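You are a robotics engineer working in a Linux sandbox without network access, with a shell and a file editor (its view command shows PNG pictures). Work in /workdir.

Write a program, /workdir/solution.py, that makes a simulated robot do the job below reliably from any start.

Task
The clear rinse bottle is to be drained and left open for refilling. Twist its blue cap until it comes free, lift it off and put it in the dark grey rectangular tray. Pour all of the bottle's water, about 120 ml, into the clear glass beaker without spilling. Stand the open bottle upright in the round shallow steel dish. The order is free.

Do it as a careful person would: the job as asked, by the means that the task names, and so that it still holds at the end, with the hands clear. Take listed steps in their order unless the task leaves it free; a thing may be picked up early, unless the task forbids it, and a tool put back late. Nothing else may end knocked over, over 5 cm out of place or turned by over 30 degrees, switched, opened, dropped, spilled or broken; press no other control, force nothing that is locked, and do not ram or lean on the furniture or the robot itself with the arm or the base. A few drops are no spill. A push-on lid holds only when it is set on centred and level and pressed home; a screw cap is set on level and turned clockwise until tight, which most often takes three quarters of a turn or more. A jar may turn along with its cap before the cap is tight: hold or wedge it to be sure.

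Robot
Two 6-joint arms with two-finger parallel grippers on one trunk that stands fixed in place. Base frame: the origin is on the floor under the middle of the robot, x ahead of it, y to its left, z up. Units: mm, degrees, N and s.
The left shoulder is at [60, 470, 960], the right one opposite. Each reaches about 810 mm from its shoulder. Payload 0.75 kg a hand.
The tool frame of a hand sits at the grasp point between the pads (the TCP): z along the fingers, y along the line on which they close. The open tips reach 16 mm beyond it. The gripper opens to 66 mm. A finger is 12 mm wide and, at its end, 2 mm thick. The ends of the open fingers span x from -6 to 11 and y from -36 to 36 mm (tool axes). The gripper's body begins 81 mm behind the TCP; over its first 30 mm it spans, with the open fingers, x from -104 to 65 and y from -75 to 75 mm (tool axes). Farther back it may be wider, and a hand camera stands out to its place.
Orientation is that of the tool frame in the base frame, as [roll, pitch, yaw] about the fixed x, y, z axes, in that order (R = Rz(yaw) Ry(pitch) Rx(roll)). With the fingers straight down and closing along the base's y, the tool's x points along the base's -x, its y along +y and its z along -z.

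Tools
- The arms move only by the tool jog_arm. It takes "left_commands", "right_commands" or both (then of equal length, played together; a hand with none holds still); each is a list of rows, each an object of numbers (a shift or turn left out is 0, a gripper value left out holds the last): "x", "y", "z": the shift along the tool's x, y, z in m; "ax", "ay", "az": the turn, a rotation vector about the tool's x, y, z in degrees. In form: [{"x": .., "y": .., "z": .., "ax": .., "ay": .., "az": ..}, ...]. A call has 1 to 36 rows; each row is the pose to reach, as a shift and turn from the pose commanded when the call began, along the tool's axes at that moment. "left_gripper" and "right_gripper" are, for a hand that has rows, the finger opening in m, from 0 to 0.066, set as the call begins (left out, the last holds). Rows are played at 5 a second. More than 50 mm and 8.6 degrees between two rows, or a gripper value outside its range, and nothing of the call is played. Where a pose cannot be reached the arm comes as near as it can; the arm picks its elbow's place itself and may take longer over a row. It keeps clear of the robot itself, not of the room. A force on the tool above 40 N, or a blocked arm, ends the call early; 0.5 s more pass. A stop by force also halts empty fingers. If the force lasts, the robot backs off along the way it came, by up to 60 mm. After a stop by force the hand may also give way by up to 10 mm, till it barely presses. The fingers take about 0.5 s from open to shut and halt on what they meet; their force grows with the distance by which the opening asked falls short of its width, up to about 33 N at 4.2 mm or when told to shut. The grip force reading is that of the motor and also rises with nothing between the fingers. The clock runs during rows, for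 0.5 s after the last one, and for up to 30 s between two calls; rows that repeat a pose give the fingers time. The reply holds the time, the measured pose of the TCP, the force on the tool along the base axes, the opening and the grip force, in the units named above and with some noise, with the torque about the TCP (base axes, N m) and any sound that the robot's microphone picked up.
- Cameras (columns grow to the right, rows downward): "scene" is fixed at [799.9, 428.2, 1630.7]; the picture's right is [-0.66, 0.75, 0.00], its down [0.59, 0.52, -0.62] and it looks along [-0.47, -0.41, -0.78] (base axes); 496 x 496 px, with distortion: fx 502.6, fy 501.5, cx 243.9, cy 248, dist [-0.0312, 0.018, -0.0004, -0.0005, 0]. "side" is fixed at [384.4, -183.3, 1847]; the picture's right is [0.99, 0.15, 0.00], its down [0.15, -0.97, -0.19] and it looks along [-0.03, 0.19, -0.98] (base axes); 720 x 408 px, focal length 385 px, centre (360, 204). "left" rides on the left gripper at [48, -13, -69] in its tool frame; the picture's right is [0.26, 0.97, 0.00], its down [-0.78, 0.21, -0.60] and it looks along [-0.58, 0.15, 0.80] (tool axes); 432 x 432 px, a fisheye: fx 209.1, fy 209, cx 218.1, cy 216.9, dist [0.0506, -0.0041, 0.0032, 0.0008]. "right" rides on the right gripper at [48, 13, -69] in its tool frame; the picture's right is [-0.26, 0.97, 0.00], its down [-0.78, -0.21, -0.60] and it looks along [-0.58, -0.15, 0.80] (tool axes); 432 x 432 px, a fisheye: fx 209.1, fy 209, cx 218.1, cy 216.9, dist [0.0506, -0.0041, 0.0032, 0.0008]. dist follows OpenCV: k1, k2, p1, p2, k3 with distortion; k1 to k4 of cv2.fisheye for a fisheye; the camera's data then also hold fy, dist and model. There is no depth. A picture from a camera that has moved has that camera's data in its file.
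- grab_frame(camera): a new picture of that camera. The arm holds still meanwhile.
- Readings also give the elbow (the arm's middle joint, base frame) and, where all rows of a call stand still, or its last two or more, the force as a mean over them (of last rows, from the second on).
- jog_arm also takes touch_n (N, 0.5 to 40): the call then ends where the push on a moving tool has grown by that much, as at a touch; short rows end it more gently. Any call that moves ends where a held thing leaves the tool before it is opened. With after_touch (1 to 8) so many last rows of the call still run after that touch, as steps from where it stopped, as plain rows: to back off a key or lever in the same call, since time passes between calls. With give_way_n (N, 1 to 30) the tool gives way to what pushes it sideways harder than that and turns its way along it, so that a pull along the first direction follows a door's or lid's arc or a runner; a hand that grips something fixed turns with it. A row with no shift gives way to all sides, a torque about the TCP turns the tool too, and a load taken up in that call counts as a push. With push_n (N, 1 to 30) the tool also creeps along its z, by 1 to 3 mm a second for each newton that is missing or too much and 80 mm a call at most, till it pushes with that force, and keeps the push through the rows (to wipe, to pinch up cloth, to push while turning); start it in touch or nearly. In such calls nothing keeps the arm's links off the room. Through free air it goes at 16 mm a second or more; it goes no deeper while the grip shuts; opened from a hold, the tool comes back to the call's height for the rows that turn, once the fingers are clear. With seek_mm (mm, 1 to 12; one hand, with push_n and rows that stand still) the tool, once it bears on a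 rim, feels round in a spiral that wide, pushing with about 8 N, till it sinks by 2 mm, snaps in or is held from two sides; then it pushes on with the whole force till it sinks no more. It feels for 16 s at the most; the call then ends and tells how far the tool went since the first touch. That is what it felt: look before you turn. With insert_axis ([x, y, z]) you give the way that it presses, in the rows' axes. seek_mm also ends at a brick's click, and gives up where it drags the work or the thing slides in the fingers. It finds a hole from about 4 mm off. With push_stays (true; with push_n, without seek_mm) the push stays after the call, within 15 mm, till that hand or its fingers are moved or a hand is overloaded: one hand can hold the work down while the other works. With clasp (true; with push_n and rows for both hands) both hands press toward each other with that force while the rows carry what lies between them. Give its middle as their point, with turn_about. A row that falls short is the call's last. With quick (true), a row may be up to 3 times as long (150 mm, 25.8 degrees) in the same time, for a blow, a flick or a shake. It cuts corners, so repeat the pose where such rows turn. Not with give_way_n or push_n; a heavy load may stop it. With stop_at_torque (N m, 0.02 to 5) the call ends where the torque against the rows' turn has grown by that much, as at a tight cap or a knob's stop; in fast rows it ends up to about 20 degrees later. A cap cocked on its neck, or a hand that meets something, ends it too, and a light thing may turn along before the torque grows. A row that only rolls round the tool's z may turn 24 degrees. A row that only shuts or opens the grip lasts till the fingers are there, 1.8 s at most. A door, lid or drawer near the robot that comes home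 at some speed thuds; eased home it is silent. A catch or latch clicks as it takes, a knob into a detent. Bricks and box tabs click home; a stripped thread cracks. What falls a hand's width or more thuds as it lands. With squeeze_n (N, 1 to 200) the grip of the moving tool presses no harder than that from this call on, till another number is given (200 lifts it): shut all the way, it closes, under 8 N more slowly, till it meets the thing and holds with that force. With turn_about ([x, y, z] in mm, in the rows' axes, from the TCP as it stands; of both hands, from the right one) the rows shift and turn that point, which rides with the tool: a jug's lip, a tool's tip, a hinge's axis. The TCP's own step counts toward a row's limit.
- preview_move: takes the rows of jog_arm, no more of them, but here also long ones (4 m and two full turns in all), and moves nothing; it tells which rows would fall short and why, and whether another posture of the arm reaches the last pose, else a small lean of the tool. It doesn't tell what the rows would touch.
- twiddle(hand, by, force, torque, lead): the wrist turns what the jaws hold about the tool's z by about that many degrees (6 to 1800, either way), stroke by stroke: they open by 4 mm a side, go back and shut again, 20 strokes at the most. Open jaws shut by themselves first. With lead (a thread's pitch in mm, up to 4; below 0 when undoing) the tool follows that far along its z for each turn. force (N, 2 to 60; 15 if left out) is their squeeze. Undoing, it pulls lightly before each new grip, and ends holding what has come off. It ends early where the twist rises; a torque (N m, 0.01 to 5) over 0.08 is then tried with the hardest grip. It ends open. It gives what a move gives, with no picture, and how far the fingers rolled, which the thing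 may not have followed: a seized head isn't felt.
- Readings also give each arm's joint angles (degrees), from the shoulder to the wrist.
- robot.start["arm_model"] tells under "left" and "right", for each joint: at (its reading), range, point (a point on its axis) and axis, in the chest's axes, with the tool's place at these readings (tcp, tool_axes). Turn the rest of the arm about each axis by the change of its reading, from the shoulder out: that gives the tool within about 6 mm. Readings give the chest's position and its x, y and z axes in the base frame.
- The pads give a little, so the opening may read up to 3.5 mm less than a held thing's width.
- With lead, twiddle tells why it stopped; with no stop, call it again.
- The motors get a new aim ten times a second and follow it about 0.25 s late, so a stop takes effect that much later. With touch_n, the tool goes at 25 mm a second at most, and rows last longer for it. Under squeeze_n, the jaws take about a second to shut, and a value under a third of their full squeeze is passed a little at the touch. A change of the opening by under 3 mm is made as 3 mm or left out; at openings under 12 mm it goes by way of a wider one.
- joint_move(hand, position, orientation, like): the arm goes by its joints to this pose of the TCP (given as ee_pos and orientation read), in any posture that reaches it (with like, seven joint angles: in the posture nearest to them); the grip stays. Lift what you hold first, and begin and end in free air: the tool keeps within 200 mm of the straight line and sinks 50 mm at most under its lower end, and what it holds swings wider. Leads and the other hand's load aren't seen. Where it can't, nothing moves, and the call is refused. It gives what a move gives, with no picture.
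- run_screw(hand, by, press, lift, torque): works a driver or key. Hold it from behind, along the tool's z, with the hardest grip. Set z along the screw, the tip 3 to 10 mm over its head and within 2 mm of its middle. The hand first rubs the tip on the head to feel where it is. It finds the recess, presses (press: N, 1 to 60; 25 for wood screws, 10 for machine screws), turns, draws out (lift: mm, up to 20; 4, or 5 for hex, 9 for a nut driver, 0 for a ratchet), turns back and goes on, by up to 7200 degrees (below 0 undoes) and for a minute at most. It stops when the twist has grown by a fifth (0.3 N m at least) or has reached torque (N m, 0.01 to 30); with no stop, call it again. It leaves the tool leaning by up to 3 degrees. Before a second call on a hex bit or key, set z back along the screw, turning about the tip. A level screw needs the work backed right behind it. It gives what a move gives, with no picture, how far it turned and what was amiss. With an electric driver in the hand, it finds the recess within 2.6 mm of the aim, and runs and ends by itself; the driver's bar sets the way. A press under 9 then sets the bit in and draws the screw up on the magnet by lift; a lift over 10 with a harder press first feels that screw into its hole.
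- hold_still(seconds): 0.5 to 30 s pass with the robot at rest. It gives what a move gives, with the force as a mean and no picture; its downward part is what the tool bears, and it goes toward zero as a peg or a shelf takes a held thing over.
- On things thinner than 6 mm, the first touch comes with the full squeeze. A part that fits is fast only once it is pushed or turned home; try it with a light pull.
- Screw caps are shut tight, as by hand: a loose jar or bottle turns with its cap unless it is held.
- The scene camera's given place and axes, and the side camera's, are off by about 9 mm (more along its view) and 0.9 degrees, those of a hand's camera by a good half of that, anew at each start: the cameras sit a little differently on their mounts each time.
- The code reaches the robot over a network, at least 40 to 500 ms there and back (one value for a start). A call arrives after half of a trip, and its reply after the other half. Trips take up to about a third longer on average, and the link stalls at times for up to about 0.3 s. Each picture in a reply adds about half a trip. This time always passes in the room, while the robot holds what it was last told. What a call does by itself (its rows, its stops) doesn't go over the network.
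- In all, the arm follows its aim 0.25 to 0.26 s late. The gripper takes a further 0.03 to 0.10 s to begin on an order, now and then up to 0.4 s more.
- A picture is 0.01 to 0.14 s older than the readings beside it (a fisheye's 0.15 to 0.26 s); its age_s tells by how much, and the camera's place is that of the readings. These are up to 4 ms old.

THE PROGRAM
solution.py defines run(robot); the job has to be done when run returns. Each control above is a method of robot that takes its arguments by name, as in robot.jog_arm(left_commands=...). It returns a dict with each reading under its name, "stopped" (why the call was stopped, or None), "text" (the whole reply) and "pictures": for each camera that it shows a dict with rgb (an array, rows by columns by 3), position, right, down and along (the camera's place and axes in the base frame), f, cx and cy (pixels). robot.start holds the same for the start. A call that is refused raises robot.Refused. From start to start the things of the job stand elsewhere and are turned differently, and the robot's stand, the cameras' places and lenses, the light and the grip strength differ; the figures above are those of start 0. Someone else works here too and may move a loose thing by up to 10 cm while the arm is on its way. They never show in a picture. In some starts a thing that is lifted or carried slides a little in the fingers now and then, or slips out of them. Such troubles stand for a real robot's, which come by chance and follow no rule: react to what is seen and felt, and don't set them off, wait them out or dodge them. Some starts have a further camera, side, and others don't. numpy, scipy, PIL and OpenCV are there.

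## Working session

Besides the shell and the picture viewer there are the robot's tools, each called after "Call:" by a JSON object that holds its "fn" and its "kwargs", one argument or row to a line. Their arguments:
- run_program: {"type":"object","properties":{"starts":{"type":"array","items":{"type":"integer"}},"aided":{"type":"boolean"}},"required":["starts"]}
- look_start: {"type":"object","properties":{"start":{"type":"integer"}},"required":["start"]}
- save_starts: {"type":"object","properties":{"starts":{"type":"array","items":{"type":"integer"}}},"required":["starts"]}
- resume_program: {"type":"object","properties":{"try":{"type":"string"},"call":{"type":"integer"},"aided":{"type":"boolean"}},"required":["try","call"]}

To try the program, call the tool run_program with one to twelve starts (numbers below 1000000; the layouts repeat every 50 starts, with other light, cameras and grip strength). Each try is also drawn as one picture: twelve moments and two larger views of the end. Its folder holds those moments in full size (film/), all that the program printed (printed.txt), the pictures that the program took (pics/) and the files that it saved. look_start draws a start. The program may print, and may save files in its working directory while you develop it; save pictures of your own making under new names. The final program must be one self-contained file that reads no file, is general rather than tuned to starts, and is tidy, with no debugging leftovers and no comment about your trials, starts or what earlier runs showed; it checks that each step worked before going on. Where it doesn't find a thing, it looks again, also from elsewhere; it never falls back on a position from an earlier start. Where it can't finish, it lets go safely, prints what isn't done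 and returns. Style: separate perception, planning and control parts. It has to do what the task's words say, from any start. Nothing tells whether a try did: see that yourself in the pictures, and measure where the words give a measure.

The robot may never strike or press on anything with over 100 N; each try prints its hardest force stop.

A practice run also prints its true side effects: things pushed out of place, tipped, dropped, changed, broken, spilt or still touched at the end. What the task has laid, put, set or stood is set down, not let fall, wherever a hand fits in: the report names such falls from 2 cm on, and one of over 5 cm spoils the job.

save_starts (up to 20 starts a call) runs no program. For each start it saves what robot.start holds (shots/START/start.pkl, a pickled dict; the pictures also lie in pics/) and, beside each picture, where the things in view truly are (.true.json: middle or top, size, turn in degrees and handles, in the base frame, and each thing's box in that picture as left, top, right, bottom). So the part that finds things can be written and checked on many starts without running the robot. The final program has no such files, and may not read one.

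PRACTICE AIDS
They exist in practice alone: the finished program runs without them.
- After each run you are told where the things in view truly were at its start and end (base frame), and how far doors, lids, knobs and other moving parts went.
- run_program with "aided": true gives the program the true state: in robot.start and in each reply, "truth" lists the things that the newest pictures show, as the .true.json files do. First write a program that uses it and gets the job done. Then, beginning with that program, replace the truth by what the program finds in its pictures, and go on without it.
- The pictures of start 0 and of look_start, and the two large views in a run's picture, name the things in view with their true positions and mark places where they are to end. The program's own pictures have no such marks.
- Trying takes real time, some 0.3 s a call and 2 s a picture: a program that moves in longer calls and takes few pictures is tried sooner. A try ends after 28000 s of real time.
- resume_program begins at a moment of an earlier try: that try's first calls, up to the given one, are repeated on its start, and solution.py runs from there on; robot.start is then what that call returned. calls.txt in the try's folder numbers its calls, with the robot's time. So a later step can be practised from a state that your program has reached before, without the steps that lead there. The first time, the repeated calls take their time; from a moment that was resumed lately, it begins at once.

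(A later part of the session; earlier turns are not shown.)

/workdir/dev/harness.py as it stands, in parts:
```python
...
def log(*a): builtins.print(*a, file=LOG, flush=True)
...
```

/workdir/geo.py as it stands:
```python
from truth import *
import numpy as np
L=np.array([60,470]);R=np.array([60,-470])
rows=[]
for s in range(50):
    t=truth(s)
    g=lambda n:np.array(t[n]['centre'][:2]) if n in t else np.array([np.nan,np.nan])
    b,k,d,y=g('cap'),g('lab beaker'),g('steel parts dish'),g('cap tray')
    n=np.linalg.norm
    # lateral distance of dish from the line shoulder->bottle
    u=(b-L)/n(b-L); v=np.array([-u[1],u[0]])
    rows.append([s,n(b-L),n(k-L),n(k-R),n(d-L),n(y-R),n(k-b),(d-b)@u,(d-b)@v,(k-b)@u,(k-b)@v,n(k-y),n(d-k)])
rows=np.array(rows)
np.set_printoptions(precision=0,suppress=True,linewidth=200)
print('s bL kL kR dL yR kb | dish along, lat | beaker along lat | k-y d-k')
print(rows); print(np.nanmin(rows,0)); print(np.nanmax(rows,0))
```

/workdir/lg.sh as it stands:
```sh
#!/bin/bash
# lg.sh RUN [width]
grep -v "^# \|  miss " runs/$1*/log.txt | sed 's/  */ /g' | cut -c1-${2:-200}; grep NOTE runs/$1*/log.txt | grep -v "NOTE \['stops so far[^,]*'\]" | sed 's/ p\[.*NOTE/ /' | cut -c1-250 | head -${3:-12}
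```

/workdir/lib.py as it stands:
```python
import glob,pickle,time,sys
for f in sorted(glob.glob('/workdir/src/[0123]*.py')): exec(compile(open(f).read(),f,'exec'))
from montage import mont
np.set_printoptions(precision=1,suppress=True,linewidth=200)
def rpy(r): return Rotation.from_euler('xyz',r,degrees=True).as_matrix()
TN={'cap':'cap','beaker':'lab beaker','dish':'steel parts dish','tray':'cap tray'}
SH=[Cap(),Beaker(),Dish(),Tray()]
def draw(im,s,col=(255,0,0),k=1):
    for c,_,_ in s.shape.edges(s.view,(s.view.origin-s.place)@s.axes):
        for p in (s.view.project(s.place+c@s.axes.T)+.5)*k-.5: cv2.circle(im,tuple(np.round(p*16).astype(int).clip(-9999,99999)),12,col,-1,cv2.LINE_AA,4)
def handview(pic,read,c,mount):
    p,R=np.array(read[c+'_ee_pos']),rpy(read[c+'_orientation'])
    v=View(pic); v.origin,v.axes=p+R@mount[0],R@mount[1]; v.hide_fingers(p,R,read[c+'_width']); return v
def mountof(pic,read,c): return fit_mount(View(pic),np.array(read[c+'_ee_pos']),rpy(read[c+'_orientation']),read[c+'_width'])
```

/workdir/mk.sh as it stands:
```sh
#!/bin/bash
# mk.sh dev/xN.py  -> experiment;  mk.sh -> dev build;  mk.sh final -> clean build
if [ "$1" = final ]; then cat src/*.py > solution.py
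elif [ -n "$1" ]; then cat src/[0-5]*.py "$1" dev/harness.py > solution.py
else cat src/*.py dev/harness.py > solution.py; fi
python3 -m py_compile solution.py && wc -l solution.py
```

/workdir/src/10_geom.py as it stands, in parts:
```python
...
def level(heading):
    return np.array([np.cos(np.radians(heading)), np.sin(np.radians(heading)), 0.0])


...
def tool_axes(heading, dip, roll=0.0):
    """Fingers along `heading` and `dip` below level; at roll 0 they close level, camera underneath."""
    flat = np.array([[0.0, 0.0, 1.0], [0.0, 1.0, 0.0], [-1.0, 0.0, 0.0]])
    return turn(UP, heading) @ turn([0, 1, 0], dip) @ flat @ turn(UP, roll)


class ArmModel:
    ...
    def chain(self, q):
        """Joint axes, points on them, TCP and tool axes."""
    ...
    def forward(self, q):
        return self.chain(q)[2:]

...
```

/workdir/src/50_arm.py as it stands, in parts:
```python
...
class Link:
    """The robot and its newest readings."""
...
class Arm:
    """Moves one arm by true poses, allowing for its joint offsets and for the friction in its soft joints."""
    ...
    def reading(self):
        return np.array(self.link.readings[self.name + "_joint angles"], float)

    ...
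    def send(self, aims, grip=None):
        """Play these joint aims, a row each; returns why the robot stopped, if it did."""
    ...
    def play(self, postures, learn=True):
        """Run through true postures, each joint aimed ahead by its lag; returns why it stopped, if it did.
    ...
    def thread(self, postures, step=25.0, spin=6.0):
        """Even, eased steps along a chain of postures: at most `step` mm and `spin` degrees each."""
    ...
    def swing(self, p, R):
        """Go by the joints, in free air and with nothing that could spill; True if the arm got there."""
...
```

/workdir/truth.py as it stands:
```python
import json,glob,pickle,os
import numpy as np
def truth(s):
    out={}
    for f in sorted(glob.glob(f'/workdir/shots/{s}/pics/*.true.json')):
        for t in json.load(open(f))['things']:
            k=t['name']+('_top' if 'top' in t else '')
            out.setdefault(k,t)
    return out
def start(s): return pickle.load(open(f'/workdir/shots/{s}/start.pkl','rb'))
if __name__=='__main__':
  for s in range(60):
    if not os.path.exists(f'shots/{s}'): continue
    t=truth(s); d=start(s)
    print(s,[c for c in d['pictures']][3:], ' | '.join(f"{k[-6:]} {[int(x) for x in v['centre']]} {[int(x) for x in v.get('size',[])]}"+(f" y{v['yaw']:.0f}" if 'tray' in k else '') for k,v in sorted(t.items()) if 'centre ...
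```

View /workdir/view/a.png

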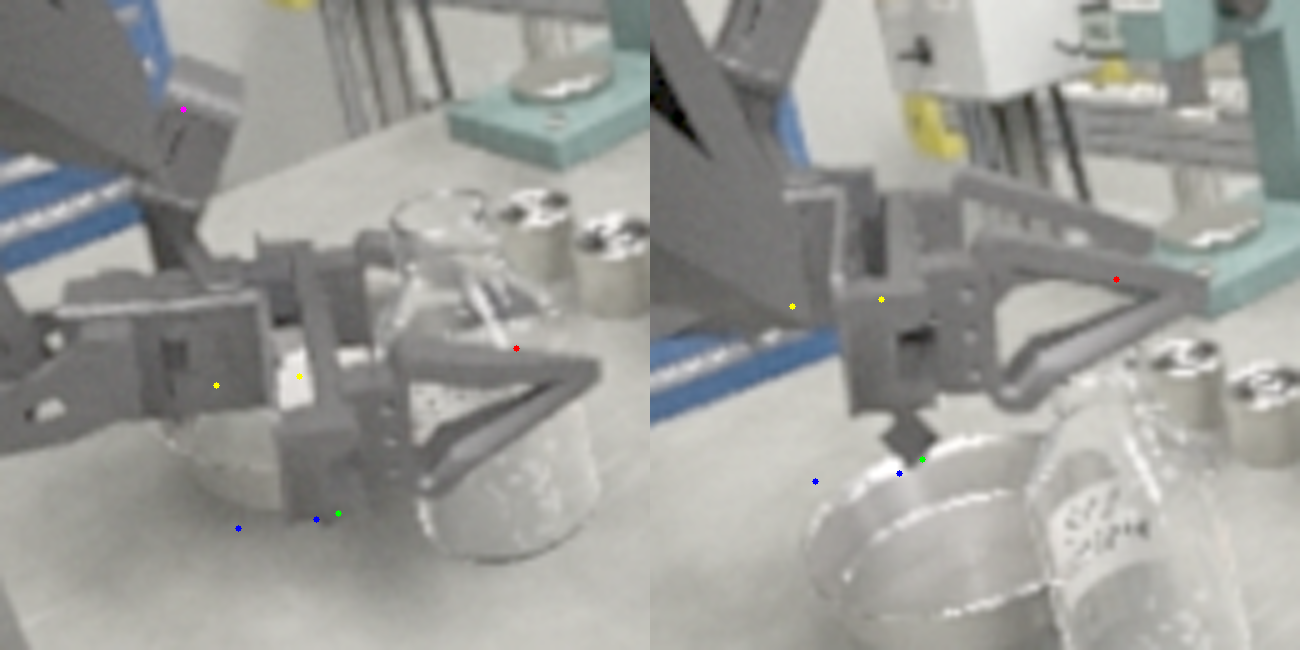

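```bash
cd /workdir; cat t_lag2.py; python3 t_lag2.py 010 left 0 | cut -c1-200 | head -40
```

```text
from lib import *
D=pickle.load(open(glob.glob(f'runs/{sys.argv[1]}*/shots.pkl')[0],'rb')); arm=sys.argv[2]
np.set_printoptions(precision=2)
m=ArmModel(D['start']['arm_model'][arm],np.array(D['start']['chest position']))
for mv in D['moves'][int(sys.argv[3]):]:
    if mv['arm']!=arm or len(mv['aims'])<4: continue
    A=mv['aims']; t,pay=m.torques(mv['after'])
    print('moved',(mv['after']-mv['before'])[[1,3,5]],'lag',(mv['after']-A[-2])[[1,3,5]],'half',(A[-2]-A[-1])[[1,3,5]],'rest',(mv['after']-A[-1])[[1,3,5]],'tq',t[[1,3]].round(1),mv['load'],'STOP' if mv['stop'] else '')
moved [ 11.1   6.7 -31.7] lag [-0.25  0.04  0.81] half [ 1.02  0.46 -0.31] rest [0.77 0.5  0.5 ] tq [6.3 3.5] 0.0 
moved [ 9.3 -4.6 -6.9] lag [-0.17  0.73  0.69] half [ 1.2  -0.4  -0.36] rest [1.03 0.33 0.32] tq [7.1 3.3] 0.0 
moved [ 14.3 -16.3   2.3] lag [ 0.2   0.7  -0.01] half [ 1.33 -0.4   0.38] rest [1.54 0.3  0.37] tq [8.6 3.4] 0.0 
moved [-0.2  0.   0. ] lag [2.67 0.25 0.75] half [-1.26  0.04 -0.36] rest [1.41 0.29 0.39] tq [8.6 3.4] 0.0 
moved [ 8.1 -1.3 -7. ] lag [0.09 0.7  0.6 ] half [ 1.28 -0.37 -0.38] rest [1.37 0.34 0.23] tq [8.8 3. ] 0.0 
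moved [-16.5   0.3  15.9] lag [3.34 1.1  0.15] half [-1.35 -0.48  0.4 ] rest [1.99 0.61 0.56] tq [8.3 3.8] 0.2 
moved [ 13.4 -24.8  11.7] lag [0.69 1.43 0.25] half [ 1.47 -0.46  0.42] rest [2.16 0.97 0.66] tq [9.9 4.3] 0.2 
moved [ 11.9 -19.2   7.8] lag [0.74 1.33 0.21] half [ 1.6  -0.51  0.41] rest [2.34 0.82 0.62] tq [10.9  4.5] 0.2 
moved [ 5.3 -1.2 -3.7] lag [4.64 0.74 0.47] half [-1.66 -0.48  0.41] rest [2.98 0.25 0.88] tq [11.1  4.4] 0.2 
moved [ 0.  -1.2  1. ] lag [1.04 0.77 0.28] half [ 1.85 -0.33  0.38] rest [2.89 0.44 0.66] tq [11.1  4.4] 0.2 
moved [ 0.   0.2 -0.1] lag [-0.5   2.34  1.15] half [ 1.77 -0.26 -0.38] rest [1.27 2.07 0.77] tq [11.1  4.4] 0.2 STOP
moved [ 0.1 -3.3  0.8] lag [ 3.31  0.69 -0.6 ] half [-1.77 -0.27  0.38] rest [ 1.54  0.42 -0.22] tq [11.2  4.5] 0.2 
moved [-0.2 -1.7  2.6] lag [ 2.72  0.67 -0.36] half [-1.42 -0.21  0.52] rest [1.3  0.47 0.15] tq [11.3  4.6] 0.2 
moved [ 0.1 -2.1  2.1] lag [-0.03  0.24 -0.11] half [ 1.09 -0.18  0.58] rest [1.06 0.06 0.47] tq [11.3  4.6] 0.2 
moved [ 1.   6.7 -5. ] lag [ 5.77 -2.29 -1.8 ] half [ 1.34  0.   -0.56] rest [ 7.11 -2.29 -2.36] tq [11.2  4.4] 0.08 STOP
moved [-0.1  2.9 -2.3] lag [ 52.59 -79.59  29.45] half [-0.96 -0.09  0.56] rest [ 51.63 -79.68  30.01] tq [11.1  4.3] 0.08 STOP
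moved [-0.2  2.2 -2.3] lag [ 41.72 -78.32  38.85] half [-1.   -0.14  0.56] rest [ 40.72 -78.47  39.4 ] tq [11.   4.3] 0.08 STOP
moved [-28.1  76.8 -50.9] lag [ 1.4  -0.23  0.18] half [-1.03 -0.19 -0.56] rest [ 0.37 -0.42 -0.38] tq [6.3 1.6] 0.08 
moved [0.  0.  0.8] lag [ 0.4  -0.37 -0.14] half [-0.02 -0.12  0.46] rest [ 0.38 -0.49  0.33] tq [6.3 1.6] 0.08 
moved [-0.1  0.  -0.5] lag [ 0.31 -0.5   0.29] half [-0.03 -0.05 -0.44] rest [ 0.28 -0.56 -0.15] tq [6.3 1.6] 0.08 
moved [ 0.9  0.1 -0.5] lag [-0.76 -0.54  0.4 ] half [ 1.04  0.2  -0.39] rest [ 0.28 -0.34  0.01] tq [6.3 1.5] 0.08 
moved [ 0.4  0.  -0.5] lag [-1.03 -0.18  0.43] half [ 1.04 -0.01 -0.39] rest [ 0.01 -0.19  0.04] tq [6.3 1.5] 0.08 
moved [ 0.7  0.  -0.9] lag [-1.01 -0.03  0.04] half [ 1.05 -0.01 -0.39] rest [ 0.04 -0.03 -0.34] tq [6.3 1.4] 0.08 
moved [-19.9   1.9  17.8] lag [ 0.87 -0.12 -0.67] half [-0.97 -0.06  0.37] rest [-0.1  -0.18 -0.3 ] tq [5.5 2.7] 0.0 
```

```bash
cd /workdir; cat > dev/x2.py <<'EOF'


def run(robot):
    link = Link(robot); L = Arm(link, "left"); R = Arm(link, "right")
    R.swing(np.array([350.0, -420, 1100]), tool_axes(0, 90))
    def rep(tag):
        r = link.readings; q = L.reading
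        axes, pts, p, _ = L.model.chain(q)
        F, M = np.array(r["left_contact_force"]), np.array(r["left_wrist_torque"])
        tau = (np.cross(p - pts, F) / 1000 * axes).sum(1) + axes @ M
        k = [0, 1, 3, 4, 5, 6]
        log(tag, "q", q[k], "lag", np.array2string((q - L.aim)[k], precision=2), "F", F, round(float(np.linalg.norm(F))), "tau", np.array2string(tau[k], precision=2))
    for q in (np.array([45, 45, 0, 56, 0, -12, 0.0]), np.array([45, 56, 0, 36, 0, 14, 0.0])):
        L.swing(*L.model.forward(q)); rep("start")
        for j, d in ((1, 4), (1, -5), (3, 3), (3, -3), (5, 3), (5, -3), (0, 2), (0, -2), (4, 5), (4, -5), (6, 5), (6, -5)):
            a = L.aim.copy(); a[j] += d
            s = L.send(list(np.linspace(L.aim, a, 6)[1:]) + [a] * 3); rep(f"j{j} {d} {s or ''}")
            if (j, d) == (1, -5):
                a = L.aim.copy(); a[1] += 1.3; L.send([a] * 3); rep("centre")
EOF
./mk.sh dev/x2.py
```

```text
861 solution.py
```

Call:
{"fn": "run_program", "kwargs": {
  "starts": [5],
  "aided": true
}}

```text
start 5: the program ran to its end; ended at 62 s after 29 calls; force stops 0; side effects: none; picture: runs/011_start5/film.png
truly, at the start (base frame, mm): lab bottle middle [374.0, -30.0, 848.0], turned 144.0 degrees; cap middle [374.0, -30.0, 909.0], turned 144.0 degrees; cap tray top [327.0, -394.0, 784.0], turned 84.0 degrees; lab beaker middle [429.0, -159.0, 827.0], turned 46.0 degrees; nut dish top [463.0, 280.0, 794.0], turned -2.0 degrees; cap tray middle [327.0, -394.0, 792.0], turned 84.0 degrees; steel parts dish middle [463.0, 280.0, 801.0], turned -2.0 degrees; nut driver middle [580.0, -300.0, 795.0], turned -82.0 degrees; felt wiping block middle [590.0, 190.0, 789.0], turned -80.0 degrees
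truly, at the end (base frame, mm): lab bottle middle [374.0, -30.0, 848.0], turned 144.0 degrees; cap middle [374.0, -30.0, 909.0], turned 144.0 degrees; cap tray top [327.0, -394.0, 784.0], turned 84.0 degrees; lab beaker middle [429.0, -159.0, 827.0], turned 46.0 degrees; nut dish top [463.0, 280.0, 794.0], turned -2.0 degrees; index card middle [610.0, -80.0, 781.0], turned -87.0 degrees; rubber stamp middle [780.0, -140.0, 819.0], turned -90.0 degrees; cap tray middle [327.0, -394.0, 792.0], turned 84.0 degrees; nut driver middle [580.0, -300.0, 795.0], turned -82.0 degrees; marking paint tin middle [780.0, 70.0, 796.0], turned -90.0 degrees; torch middle [710.0, -300.0, 802.0], turned -96.0 degrees; felt wiping block middle [590.0, 190.0, 789.0], turned -80.0 degrees; paint dauber middle [880.0, 60.0, 825.0], turned -90.0 degrees; ink pad middle [890.0, -130.0, 788.0], turned 0.0 degrees; scan button middle [610.0, -595.0, 819.0], slid to -0.0 (shut 0.0, open 3.0); barcode scanner middle [610.0, -570.0, 798.0], turned -90.0 degrees
truly, parts that move: scan button slides from 0 (shut) to 3 (open) mm: -0 at the start, -0 to -0 on the way, -0 at the end; right bench drawer slides from 0 (shut) to 340 (open) mm: 0 at the start, 0 to 0 on the way, 0 at the end
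```

```bash
cd /workdir; ./lg.sh 011 220
```

```text
start q [ 45.2 43.6 55.8 0.1 -11.9 -0.2] lag [ 0.2 0.4 0.18 0.11 0.28 -0.21] F [-2.1 2.1 5.1] 6 tau [ 0.01 -3.89 -2.1 -0.08 -0.73 -0.08]
j1 4 q [ 45.1 47.6 55.8 0.8 -11.8 -1. ] lag [ 0.1 0.4 0.18 0.81 0.38 -1.01] F [-2.8 2.9 3.7] 5 tau [-0.02 -3.1 -1.49 -0.04 -0.69 -0.04]
j1 -5 q [ 45. 45.3 55.9 0.1 -11.8 -0.2] lag [ 0. 3.1 0.28 0.11 0.38 -0.21] F [ 13.6 -12.5 -4.5] 19 tau [-0.55 5.3 1.04 -0.06 0.79 -0.09]
centre q [ 45. 45.3 55.9 0. -11.8 0.1] lag [0. 1.8 0.28 0.01 0.38 0.09] F [-4. 2.8 -2.9] 6 tau [0.65 1.94 2.01 0.02 0.88 0.06]
j3 3 q [ 45. 45.2 58.2 -1.1 -11.8 0.9] lag [ 0. 1.7 -0.42 -1.09 0.38 0.89] F [ 7.9 -8.7 0.8] 12 tau [ 0.37 0.38 -1.4 0.04 -0.35 0.06]
j3 -3 q [ 45. 45.2 56. -1. -11.5 0.9] lag [ 0. 1.7 0.38 -0.99 0.68 0.89] F [-7.6 9.5 -3.8] 13 tau [-0.95 1.46 2.53 -0.04 0.71 -0.08]
j5 3 q [45. 45.2 56. 0.2 -9.5 -0.3] lag [ 0. 1.7 0.38 0.21 -0.32 -0.31] F [ 3.3 -1.8 -1.5] 4 tau [-0.77 1.13 0.14 -0.04 -0.09 -0.07]
j5 -3 q [ 45. 45.2 56. 0.4 -11.6 -0.5] lag [ 0. 1.7 0.38 0.41 0.58 -0.51] F [ 4. -2.9 0.6] 5 tau [-0.58 0.49 -0.18 -0.04 0.28 -0.07]
j0 2 q [ 46.9 45.2 56. 0.7 -11.7 -0.9] lag [-0.1 1.7 0.38 0.71 0.48 -0.91] F [ 0.8 0.2 -1.9] 2 tau [-0.52 1.33 0.78 0. 0.25 -0.03]
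j0 -2 q [ 45.1 45.2 56. -0.4 -11.8 0.4] lag [ 0.1 1.7 0.38 -0.39 0.38 0.39] F [ 5.8 -4.9 -0.2] 8 tau [-0.48 0.93 -0.4 -0.02 -0.01 -0.04]
j4 5 q [ 45.1 45.1 56. 4.6 -11.7 0.3] lag [ 0.1 1.6 0.38 -0.39 0.48 0.29] F [-0.9 -0.9 -2.4] 3 tau [ 0.85 1.46 0.85 -0.01 0.15 0.02]
j4 -5 q [ 45.1 45.1 56.3 -0.5 -12.3 0.4] lag [ 0.1 1.6 0.68 -0.49 -0.12 0.39] F [ 11.2 -14.1 2.6] 18 tau [ 1.51 0.49 -1.89 -0.05 -0.06 0.04]
j6 5 q [ 45.1 45.1 56.3 0.4 -12.1 4.6] lag [ 0.1 1.6 0.68 0.41 0.08 -0.41] F [-3.1 4.2 -1.8] 6 tau [-0.57 0.68 1.1 -0.02 0.26 -0.06]
j6 -5 q [ 45. 45.1 56.3 0.3 -12.1 -0.2] lag [ 0. 1.6 0.68 0.31 0.08 -0.21] F [ 4.7 -5.3 0.3] 7 tau [ 0.3 1. -0.13 -0.07 0.38 -0.06]
start q [45. 54.4 36.7 1.4 13.6 -1.4] lag [ 0. 0.31 1.09 1.39 -0.22 -1.39] F [-24. 23.6 -2.8] 34 tau [ 0.27 -0.49 2.98 0.07 1.95 0.05]
j1 4 q [45. 58.2 36.7 -1.1 13.6 1.1] lag [ 0. 0.11 1.09 -1.11 -0.22 1.11] F [-8.8 9.6 3.7] 14 tau [-0.44 -2.95 -0.49 -0. 0.28 0.02]
j1 -5 q [45. 55.7 37.3 -1. 13.6 1.1] lag [ 0. 2.61 1.69 -1.01 -0.22 1.11] F [10.2 -8.3 -6.8] 15 tau [-1.01 5.6 2.12 -0.02 0.29 0.04]
centre q [45. 55.7 37.2 0.7 13.6 -0.7] lag [ 0. 1.31 1.59 0.69 -0.22 -0.69] F [ 0.5 0.9 -3.2] 3 tau [-0.75 2.25 1.38 -0.01 0.41 0.04]
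j3 3 q [45. 55.6 38.9 1. 13.8 -0.9] lag [ 0. 1.21 0.29 0.99 -0.02 -0.89] F [ 9.8 -9.5 3.4] 14 tau [-0.19 -2.24 -2.92 0.09 -1.59 0.1 ]
j3 -3 q [45. 55.7 36.5 0.1 13.7 -0.1] lag [ 0. 1.31 0.89 0.09 -0.12 -0.09] F [ 8.4 -9.6 2.5] 13 tau [ 0.69 -0.8 -1.63 -0.01 -0.73 -0.06]
j5 3 q [45. 55.7 36.5 -0.7 16.6 0.4] lag [ 0. 1.31 0.89 -0.71 -0.22 0.41] F [-2.5 4.1 -1.6] 5 tau [-0.84 0.67 0.78 0.03 0.24 0.08]
j5 -3 q [45. 55.7 35.8 0.8 14.8 -0.8] lag [ 0. 1.31 0.19 0.79 0.98 -0.79] F [-7.8 6.7 -0.3] 10 tau [ 0.61 0.03 1.18 -0.02 1.01 -0.06]
j0 2 q [46.8 55.7 36.2 0.1 14.1 -0.3] lag [-0.2 1.31 0.59 0.09 0.28 -0.29] F [-4.3 6.1 -1.4] 8 tau [-0.82 0.64 1.13 0.01 0.64 0.07]
j0 -2 q [45.1 55.7 36.1 -0.1 14.2 -0.1] lag [ 0.1 1.31 0.49 -0.11 0.38 -0.09] F [-15.8 14.6 -3.6] 22 tau [0.68 1.27 2.83 0.06 1.55 0.01]
j4 5 q [45.1 55.8 35.9 4.7 14.3 0.3] lag [ 0.1 1.41 0.29 -0.31 0.48 0.31] F [-17.3 15.5 -3.1] 23 tau [ 1.1 1.13 3.03 0. 1.91 -0.04]
j4 -5 q [45.1 55.8 35.9 0.6 14.2 -0.4] lag [ 0.1 1.41 0.29 0.59 0.38 -0.39] F [ 1.8 -1.9 0.9] 3 tau [ 0.03 -0.26 -0.32 0.15 -0.03 0.15]
j6 5 q [45.1 55.8 35.8 0.6 14.3 4.2] lag [ 0.1 1.41 0.19 0.59 0.48 -0.79] F [-18.1 15.3 -4.1] 24 tau [ 1.57 1.48 3.15 -0.01 1.72 -0.1 ]
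j6 -5 q [45. 55.8 35.8 0.7 14.2 -0.5] lag [ 0. 1.41 0.19 0.69 0.38 -0.49] F [ 4.3 -5. 3.3] 7 tau [ 0.37 -1.76 -1.61 -0.04 -0.57 -0.06]
```

```bash
cd /workdir; sed -n 18,30p runs/010*/calls.txt | cut -c1-120; grep -n "^# 2[0-9] " runs/010*/log.txt | cut -c1-170
cat > dev/x3.py <<'EOF'


def run(robot):
    link = Link(robot); L = Arm(link, "left"); R = Arm(link, "right"); L.load = 0.2
    def rad():
        F = np.array(link.readings["left_contact_force"]); return round(float(F @ level(-40)))
    def post(bend):
        p, Rm = None, None
        q1 = 84 - bend / 2 - 11.2; q3 = bend + 11.2
        return np.array([40, q1, 0, q3, 0, 75 - q1 - q3, 0.0])
    L.play(L.thread([post(70)]))
    for bend in (45, 35, 25, 18):
        out = []
        for spin in (1.5, 4):
            for q in (post(bend), post(bend + 15)):
                s = L.play(L.thread([q], spin=spin), learn=False); out.append((spin, "STOP" if s else "ok", round(L.reading[3] - 11.2)))
        s = L.swing(*L.model.forward(post(bend))); out.append(("swing", s, round(L.reading[3] - 11.2)))
        f = []
        for k in range(6):
            s = L.send([L.aim] * (2 if k < 5 else 30)); f.append("STOP" if s else rad())
        a = post(bend); a[6] = -60
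        s = L.play(L.thread([a], spin=2), learn=False); out.append(("roll", bool(s)))
        s = L.swing(*L.model.forward(post(70))); out.append(("swing back", s))
        log(bend, out, f)
    log({k: v for k, v in link.readings.items() if "mean" in k}, link.readings["text"][-600:])
EOF
./mk.sh dev/x3.py
```

```text
18 22.9 s grab_frame
19 26.2 s jog_arm
20 26.3 s grab_frame
21 28.8 s jog_arm
22 28.9 s grab_frame
23 32.6 s jog_arm
24 34.2 s jog_arm
25 38.2 s jog_arm
26 39.6 s jog_arm
27 43.8 s jog_arm
28 46.9 s jog_arm
29 49.0 s joint_move
30 49.1 s grab_frame
35:# 20 grab_frame left   
37:# 21 jog_arm  28.8  l n8 p[366.4 15.0 948.5] q[56.8 20.9 0.0 119.8 3.3 -39.8 -5.6] F[0.4 1.9 -1.2] w66.0 g0.1 
39:# 22 grab_frame left   
41:# 23 jog_arm  32.6  l n13 p[400.5 -42.5 906.1] q[56.9 35.2 0.0 103.5 2.5 -37.5 -4.9] F[-1.4 -0.3 -2.1] w66.0 g0.1 
43:# 24 jog_arm  34.2  l n5 p[401.8 -42.0 908.2] q[56.9 35.0 0.0 103.5 2.9 -37.5 -5.3] F[-2.3 2.5 -1.5] w66.0 g0.1 
45:# 25 jog_arm  38.2  l n17 p[402.4 -41.2 854.4] q[56.8 43.1 0.0 102.2 2.9 -44.5 -5.3] F[-1.2 1.1 -0.2] w66.0 g0.0 
47:# 26 jog_arm  39.6  l n3 p[402.4 -41.4 854.5] q[56.8 43.1 0.0 102.2 2.8 -44.5 -5.3] F[-3.0 0.7 0.5] w61.4 g33.1 
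48:# 27 jog_arm  43.8  l n18 p[401.4 -43.9 976.5] q[56.8 26.6 0.0 102.5 2.5 -28.6 -5.0] F[-1.1 0.8 -3.8] w61.4 g32.8 
52:# 28 jog_arm  46.9  l n12 p[398.7 -142.8 975.3] q[61.3 40.0 0.0 77.7 3.2 -16.9 -5.7] F[-5.3 8.8 -4.4] w61.4 g32.7 
54:# 29 joint_move  49.0  r n0 p[374.8 -128.7 1111.9] q[47.2 25.6 0.0 43.5 0.2 110.7 -71.3] F[-15.5 -17.5 -13.7] w66.0 g0.1 
867 solution.py
```

Call:
{"fn": "resume_program", "kwargs": {
  "try": "010_start5",
  "call": 27,
  "aided": true
}}

```text
start 5: the program ran to its end; ended at 200 s after 60 calls; force stops 12, the hardest at 40 N; side effects: water jug tipped; water jug is still touched; picture: runs/012_start5/film.png
truly, at the start (base frame, mm): lab bottle middle [374.0, -30.0, 848.0], turned 144.0 degrees; cap middle [374.0, -30.0, 909.0], turned 144.0 degrees; cap tray top [327.0, -394.0, 784.0], turned 84.0 degrees; lab beaker middle [429.0, -159.0, 827.0], turned 46.0 degrees; nut dish top [463.0, 280.0, 794.0], turned -2.0 degrees; cap tray middle [327.0, -394.0, 792.0], turned 84.0 degrees; steel parts dish middle [463.0, 280.0, 801.0], turned -2.0 degrees; nut driver middle [580.0, -300.0, 795.0], turned -82.0 degrees; felt wiping block middle [590.0, 190.0, 789.0], turned -80.0 degrees
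truly, at the end (base frame, mm): lab bottle middle [644.0, -27.0, 1032.0], turned 145.0 degrees; cap middle [598.0, -50.0, 1064.0], turned 145.0 degrees; cap tray top [327.0, -394.0, 784.0], turned 84.0 degrees; lab beaker middle [429.0, -159.0, 827.0], turned 46.0 degrees; nut dish top [463.0, 280.0, 794.0], turned -2.0 degrees; cap tray middle [327.0, -394.0, 792.0], turned 84.0 degrees; index card middle [610.0, -80.0, 781.0], turned -87.0 degrees; rubber stamp middle [780.0, -140.0, 819.0], turned -90.0 degrees; marking paint tin middle [780.0, 70.0, 796.0], turned -90.0 degrees; paint dauber middle [880.0, 60.0, 825.0], turned -90.0 degrees; felt wiping block middle [590.0, 190.0, 789.0], turned -80.0 degrees; nut driver middle [580.0, -300.0, 795.0], turned -82.0 degrees; torch middle [710.0, -300.0, 802.0], turned -96.0 degrees; ink pad middle [890.0, -130.0, 788.0], turned 0.0 degrees; right bench drawer middle [429.0, -300.0, 673.0], slid to 0.0 (shut 0.0, open 340.0); scan button middle [610.0, -595.0, 819.0], slid to -0.0 (shut 0.0, open 3.0)
truly, parts that move: right bench drawer slides from 0 (shut) to 340 (open) mm: 0 at the start, 0 to 0 on the way, 0 at the end; scan button slides from 0 (shut) to 3 (open) mm: -0 at the start, -0 to -0 on the way, -0 at the end; left bench drawer slides from 0 (shut) to 340 (open) mm: 0 at the start, 0 to 0 on the way, 0 at the end; parts scale tare button slides from 0 (shut) to 2 (open) mm: -0 at the start, -0 to -0 on the way, -0 at the end
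```

```bash
cd /workdir; ./lg.sh 012 420 0; grep "stopped in\|stopped " runs/012*/log.txt | sed 's/  */ /g; s/NOTE.*stopped/ stopped/' | cut -c1-260
```

```text
45 [(1.5, 'ok', 44), (1.5, 'STOP', 45), (4, 'ok', 45), (4, 'STOP', 46), ('swing', True, 46), ('roll', False), ('swing back', False)] [-24, -22, -19, -18, -16, -9]
35 [(1.5, 'ok', 33), (1.5, 'STOP', 34), (4, 'ok', 34), (4, 'STOP', 35), ('swing', True, 35), ('roll', False), ('swing back', False)] [-19, -17, -16, -15, -13, -2]
25 [(1.5, 'ok', 24), (1.5, 'STOP', 24), (4, 'ok', 25), (4, 'STOP', 26), ('swing', True, 26), ('roll', False), ('swing back', False)] [-10, -9, -7, -7, -7, -4]
18 [(1.5, 'ok', 16), (1.5, 'STOP', 17), (4, 'ok', 17), (4, 'STOP', 19), ('swing', True, 18), ('roll', False), ('swing back', False)] [-34, -32, -28, -26, -25, -16]
{'left_mean force': [-15.54, 12.54, -2.96], 'right_mean force': [-0.08, 0.05, 0.06]} 1036.9]
right_ee_pos: [327.8, -395.2, 1026.2]
right_orientation: [-179.6, -1.0, 166.1]
right_contact_force: [0.4, -0.5, 0.0]
right_wrist_torque: [0.02, -0.03, -0.03]
right_width: 66.0
right_finger_force: 0.0
right_joint angles: [15.5, -14.1, 0.0, 111.7, 0.2, 83.6, 29.3]
right_elbow: [45.0, -474.0, 1264.9]
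chest position: [0.1, 0.0, 960.1]
chest axes: [[1.0, 0.0, -0.0001], [0.0, 1.0, 0.0], [0.0001, 0.0, 1.0]]
stops so far: 12, the hardest at 40 N
stopped (left hand): the force on the tool passed its limit at 40 N (the readings are from after the stop); the commanded pose is now the measured one
# 3 jog_arm 56.5 l n22 p[632.4 -8.4 1097.7] q[39.9 48.6 0.0 55.8 0.1 -31.4 0.5] F[-11.7 9.7 -4.0] w61.4 g32.7  stopped in row 4 (left hand): the force on the tool passed its limit at 40 N (the readings are from after the stop); the commanded pose is now the me
# 5 jog_arm 59.5 l n10 p[631.2 -8.6 1082.0] q[40.0 49.3 0.0 57.3 0.2 -32.9 -0.2] F[-19.3 15.2 -3.7] w61.4 g32.9  stopped in row 3 (left hand): the force on the tool passed its limit at 40 N (the readings are from after the stop); the commanded pose is now the 
# 15 joint_move 83.2 l n0 p[623.6 -2.2 1021.7] q[40.0 50.6 0.0 64.7 -0.1 -38.4 -38.4] F[-14.2 10.9 -2.7] w61.4 g32.7  stopped (left hand): the force on the tool passed its limit at 40 N (the readings are from after the stop); the commanded pose is now the meas
# 18 jog_arm 94.8 l n22 p[645.2 -23.7 1095.8] q[40.1 54.6 0.0 44.9 -0.6 -26.8 -1.1] F[-14.5 12.4 -4.9] w61.4 g33.4  stopped in row 5 (left hand): the force on the tool passed its limit at 40 N (the readings are from after the stop); the commanded pose is now t
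# 20 jog_arm 97.7 l n11 p[645.8 -21.7 1085.0] q[40.1 54.5 0.0 46.5 0.6 -27.5 -0.3] F[-21.8 18.0 -4.0] w61.4 g33.5  stopped in row 3 (left hand): the force on the tool passed its limit at 40 N (the readings are from after the stop); the commanded pose is now th
# 30 joint_move 121.3 l n0 p[641.9 -20.5 1033.2] q[40.0 55.6 0.0 52.3 -0.8 -31.2 -48.4] F[-18.8 17.1 -1.9] w61.4 g33.2  stopped (left hand): the force on the tool passed its limit at 40 N (the readings are from after the stop); the commanded pose is now the me
# 33 jog_arm 133.6 l n22 p[656.5 -30.8 1095.6] q[40.0 59.6 0.0 34.9 0.2 -21.7 -1.4] F[0.2 -0.2 -2.2] w61.4 g32.9  stopped in row 4 (left hand): the force on the tool passed its limit at 40 N (the readings are from after the stop); the commanded pose is now the
# 35 jog_arm 136.6 l n10 p[656.9 -31.4 1079.6] q[40.0 59.6 0.0 37.0 0.0 -22.0 0.0] F[-23.6 19.7 -4.4] w61.4 g33.1  stopped in row 2 (left hand): the force on the tool passed its limit at 40 N (the readings are from after the stop); the commanded pose is now th
# 45 joint_move 160.2 l n0 p[656.4 -32.3 1042.1] q[40.0 60.7 0.0 40.4 -1.0 -24.0 -53.6] F[-21.3 18.1 -2.4] w61.4 g32.6  stopped (left hand): the force on the tool passed its limit at 40 N (the readings are from after the stop); the commanded pose is now the me
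# 48 jog_arm 173.3 l n23 p[661.5 -34.2 1096.0] q[40.0 63.0 0.0 28.3 0.4 -18.5 -1.3] F[1.5 -0.8 -3.5] w61.4 g33.1  stopped in row 5 (left hand): the force on the tool passed its limit at 40 N (the readings are from after the stop); the commanded pose is now the
# 50 jog_arm 176.2 l n11 p[661.5 -35.0 1085.7] q[40.0 62.9 0.0 29.9 -0.3 -19.2 0.4] F[-23.6 20.4 -5.0] w61.4 g32.7  stopped in row 3 (left hand): the force on the tool passed its limit at 40 N (the readings are from after the stop); the commanded pose is now t
# 60 joint_move 200.0 l n0 p[663.1 -36.6 1041.9] q[40.0 64.2 0.0 33.6 -0.5 -21.1 -54.9] F[-25.3 19.2 -3.6] w61.4 g32.6  stopped (left hand): the force on the tool passed its limit at 40 N (the readings are from after the stop); the commanded pose is now the me
stopped (left hand): the force on the tool passed its limit at 40 N (the readings are from after the stop); the commanded pose is now the measured one
```

```bash
cd /workdir; grep "^# [1-7] \|^# 1[4-9] " runs/012*/log.txt | sed 's/  */ /g; s/NOTE.*//' | cut -c1-130; python3 geo.py | awk 'NR==1 || NR>=52 || (NR>1 && ($0 ~ /./))' | python3 -c "
import sys,re
L=[l for l in sys.stdin]
print(L[0].strip())
for l in L[1:]:
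    v=[float(x) for x in re.findall(r'-?\d+\.?|nan',l)]
    if len(v)==13 and (v[6]<135 or (abs(v[8])<95 and v[7]>-215) or v[4]<335 or v[2]>730): print([int(x) if x==x else None for x in v])
"
```

```text
# 1 jog_arm 47.7 l n16 p[583.5 32.6 1104.3] q[39.9 35.4 0.0 80.2 0.3 -44.4 0.5] F[6.1 -6.2 -4.0] w61.4 g32.3 
# 2 jog_arm 55.1 l n33 p[632.7 -8.3 1100.9] q[39.9 48.6 0.0 55.4 0.3 -31.4 0.2] F[-12.6 8.9 -6.7] w61.4 g32.9 
# 3 jog_arm 56.5 l n22 p[632.4 -8.4 1097.7] q[39.9 48.6 0.0 55.8 0.1 -31.4 0.5] F[-11.7 9.7 -4.0] w61.4 g32.7 
# 4 jog_arm 58.4 l n6 p[632.2 -9.7 1091.1] q[40.0 49.3 0.0 55.8 0.2 -32.1 -0.2] F[-9.1 9.0 -8.3] w61.4 g33.1 
# 5 jog_arm 59.5 l n10 p[631.2 -8.6 1082.0] q[40.0 49.3 0.0 57.3 0.2 -32.9 -0.2] F[-19.3 15.2 -3.7] w61.4 g32.9 
# 6 joint_move 60.3 l n0 p[632.4 -9.8 1080.9] q[40.0 49.3 0.0 56.9 0.2 -31.6 -0.3] F[-19.0 17.5 -3.9] w61.4 g33.2 
# 7 jog_arm 61.3 l n2 p[632.5 -9.9 1080.8] q[40.0 49.3 0.0 56.8 0.2 -31.5 -0.3] F[-17.4 16.1 -4.1] w61.4 g32.6 
# 14 jog_arm 81.9 l n21 p[635.0 -12.0 1068.9] q[39.9 50.7 0.0 56.0 -0.2 -31.7 -60.0] F[8.3 -6.0 -6.2] w61.4 g33.1 
# 15 joint_move 83.2 l n0 p[623.6 -2.2 1021.7] q[40.0 50.6 0.0 64.7 -0.1 -38.4 -38.4] F[-14.2 10.9 -2.7] w61.4 g32.7 
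# 16 jog_arm 88.3 l n22 p[637.9 -15.1 1073.2] q[40.0 52.1 0.0 53.2 -0.4 -31.5 -18.2] F[-22.8 18.4 -2.5] w61.4 g33.6 
# 17 jog_arm 93.3 l n22 p[647.3 -22.2 1097.6] q[40.0 54.6 0.0 44.3 0.0 -26.0 -1.1] F[9.0 -7.9 -4.7] w61.4 g33.1 
# 18 jog_arm 94.8 l n22 p[645.2 -23.7 1095.8] q[40.1 54.6 0.0 44.9 -0.6 -26.8 -1.1] F[-14.5 12.4 -4.9] w61.4 g33.4 
# 19 jog_arm 96.7 l n6 p[646.5 -22.0 1092.6] q[40.1 54.6 0.0 45.2 0.5 -26.7 -0.3] F[10.1 -8.0 -6.3] w61.4 g32.9 
s bL kL kR dL yR kb | dish along, lat | beaker along lat | k-y d-k
[0, 597, 688, 587, 412, 399, 234, -191, 73, 53, -228, 219, 388]
[2, 624, 687, 524, 381, 425, 117, -271, 144, 55, -103, 254, 409]
[3, 523, 709, 595, 332, 350, 190, -201, 84, 185, -43, 282, 407]
[6, 621, 692, 534, 376, 342, 123, -250, 67, 63, -105, 277, 358]
[8, 634, 797, 485, 442, 414, 233, -196, 49, 141, -186, 206, 411]
[9, 539, 623, 512, 325, 311, 150, -291, 211, 70, -132, 262, 498]
[10, 563, 736, 467, 420, 441, 204, -160, 119, 163, -123, 190, 403]
[13, 488, 595, 559, 320, 282, 126, -173, 56, 103, -73, 366, 304]
[18, 622, 722, 463, 485, 409, 124, -142, 64, 95, -80, 289, 278]
[20, 507, 611, 604, 327, 352, 133, -192, 91, 97, -92, 319, 342]
[22, 629, 682, 627, None, 458, 88, None, None, 49, -73, 184, None]
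[23, 633, 761, 518, 475, 356, 165, -174, 121, 119, -114, 298, 376]
[26, 597, 585, 502, 373, None, 128, -232, 78, -25, -125, None, 290]
[28, 519, 597, 472, 343, 266, 122, -197, 121, 69, -100, 370, 346]
[33, 520, 575, 618, 341, 335, 123, -189, 81, 43, 115, 320, 235]
[34, 592, 584, 480, 391, 355, 148, -201, -18, -26, -146, 296, 216]
[35, 543, 620, 548, 454, 392, 122, -135, 199, 70, -100, 202, 362]
[36, 465, 593, 592, 393, 492, 134, -195, 286, 126, -45, 293, 461]
[38, 520, 734, 619, 458, None, 214, -112, 208, 214, -8, None, 391]
[41, 515, 677, 603, 328, 349, 177, -234, 168, 158, -81, 300, 464]
[42, 574, 675, 635, 389, 437, 114, -196, 93, 99, -57, 224, 331]
[45, 536, 619, 452, 354, 310, 196, -184, 39, 53, -189, 222, 329]
[46, 496, 624, 476, 338, 300, 136, -171, 93, 126, -50, 290, 330]
[48, 515, 569, 609, 413, 335, 121, -118, 113, 43, -113, 311, 278]
[49, 499, 575, 461, 308, 361, 141, -200, 75, 63, -127, 162, 331]
[0, 415, 546, 450, 308, 266, 88, -308, -18, -45, -229, 162, 216]
[49, 671, 797, 655, 485, 492, 234, -58, 286, 214, 135, 439, 498]
```

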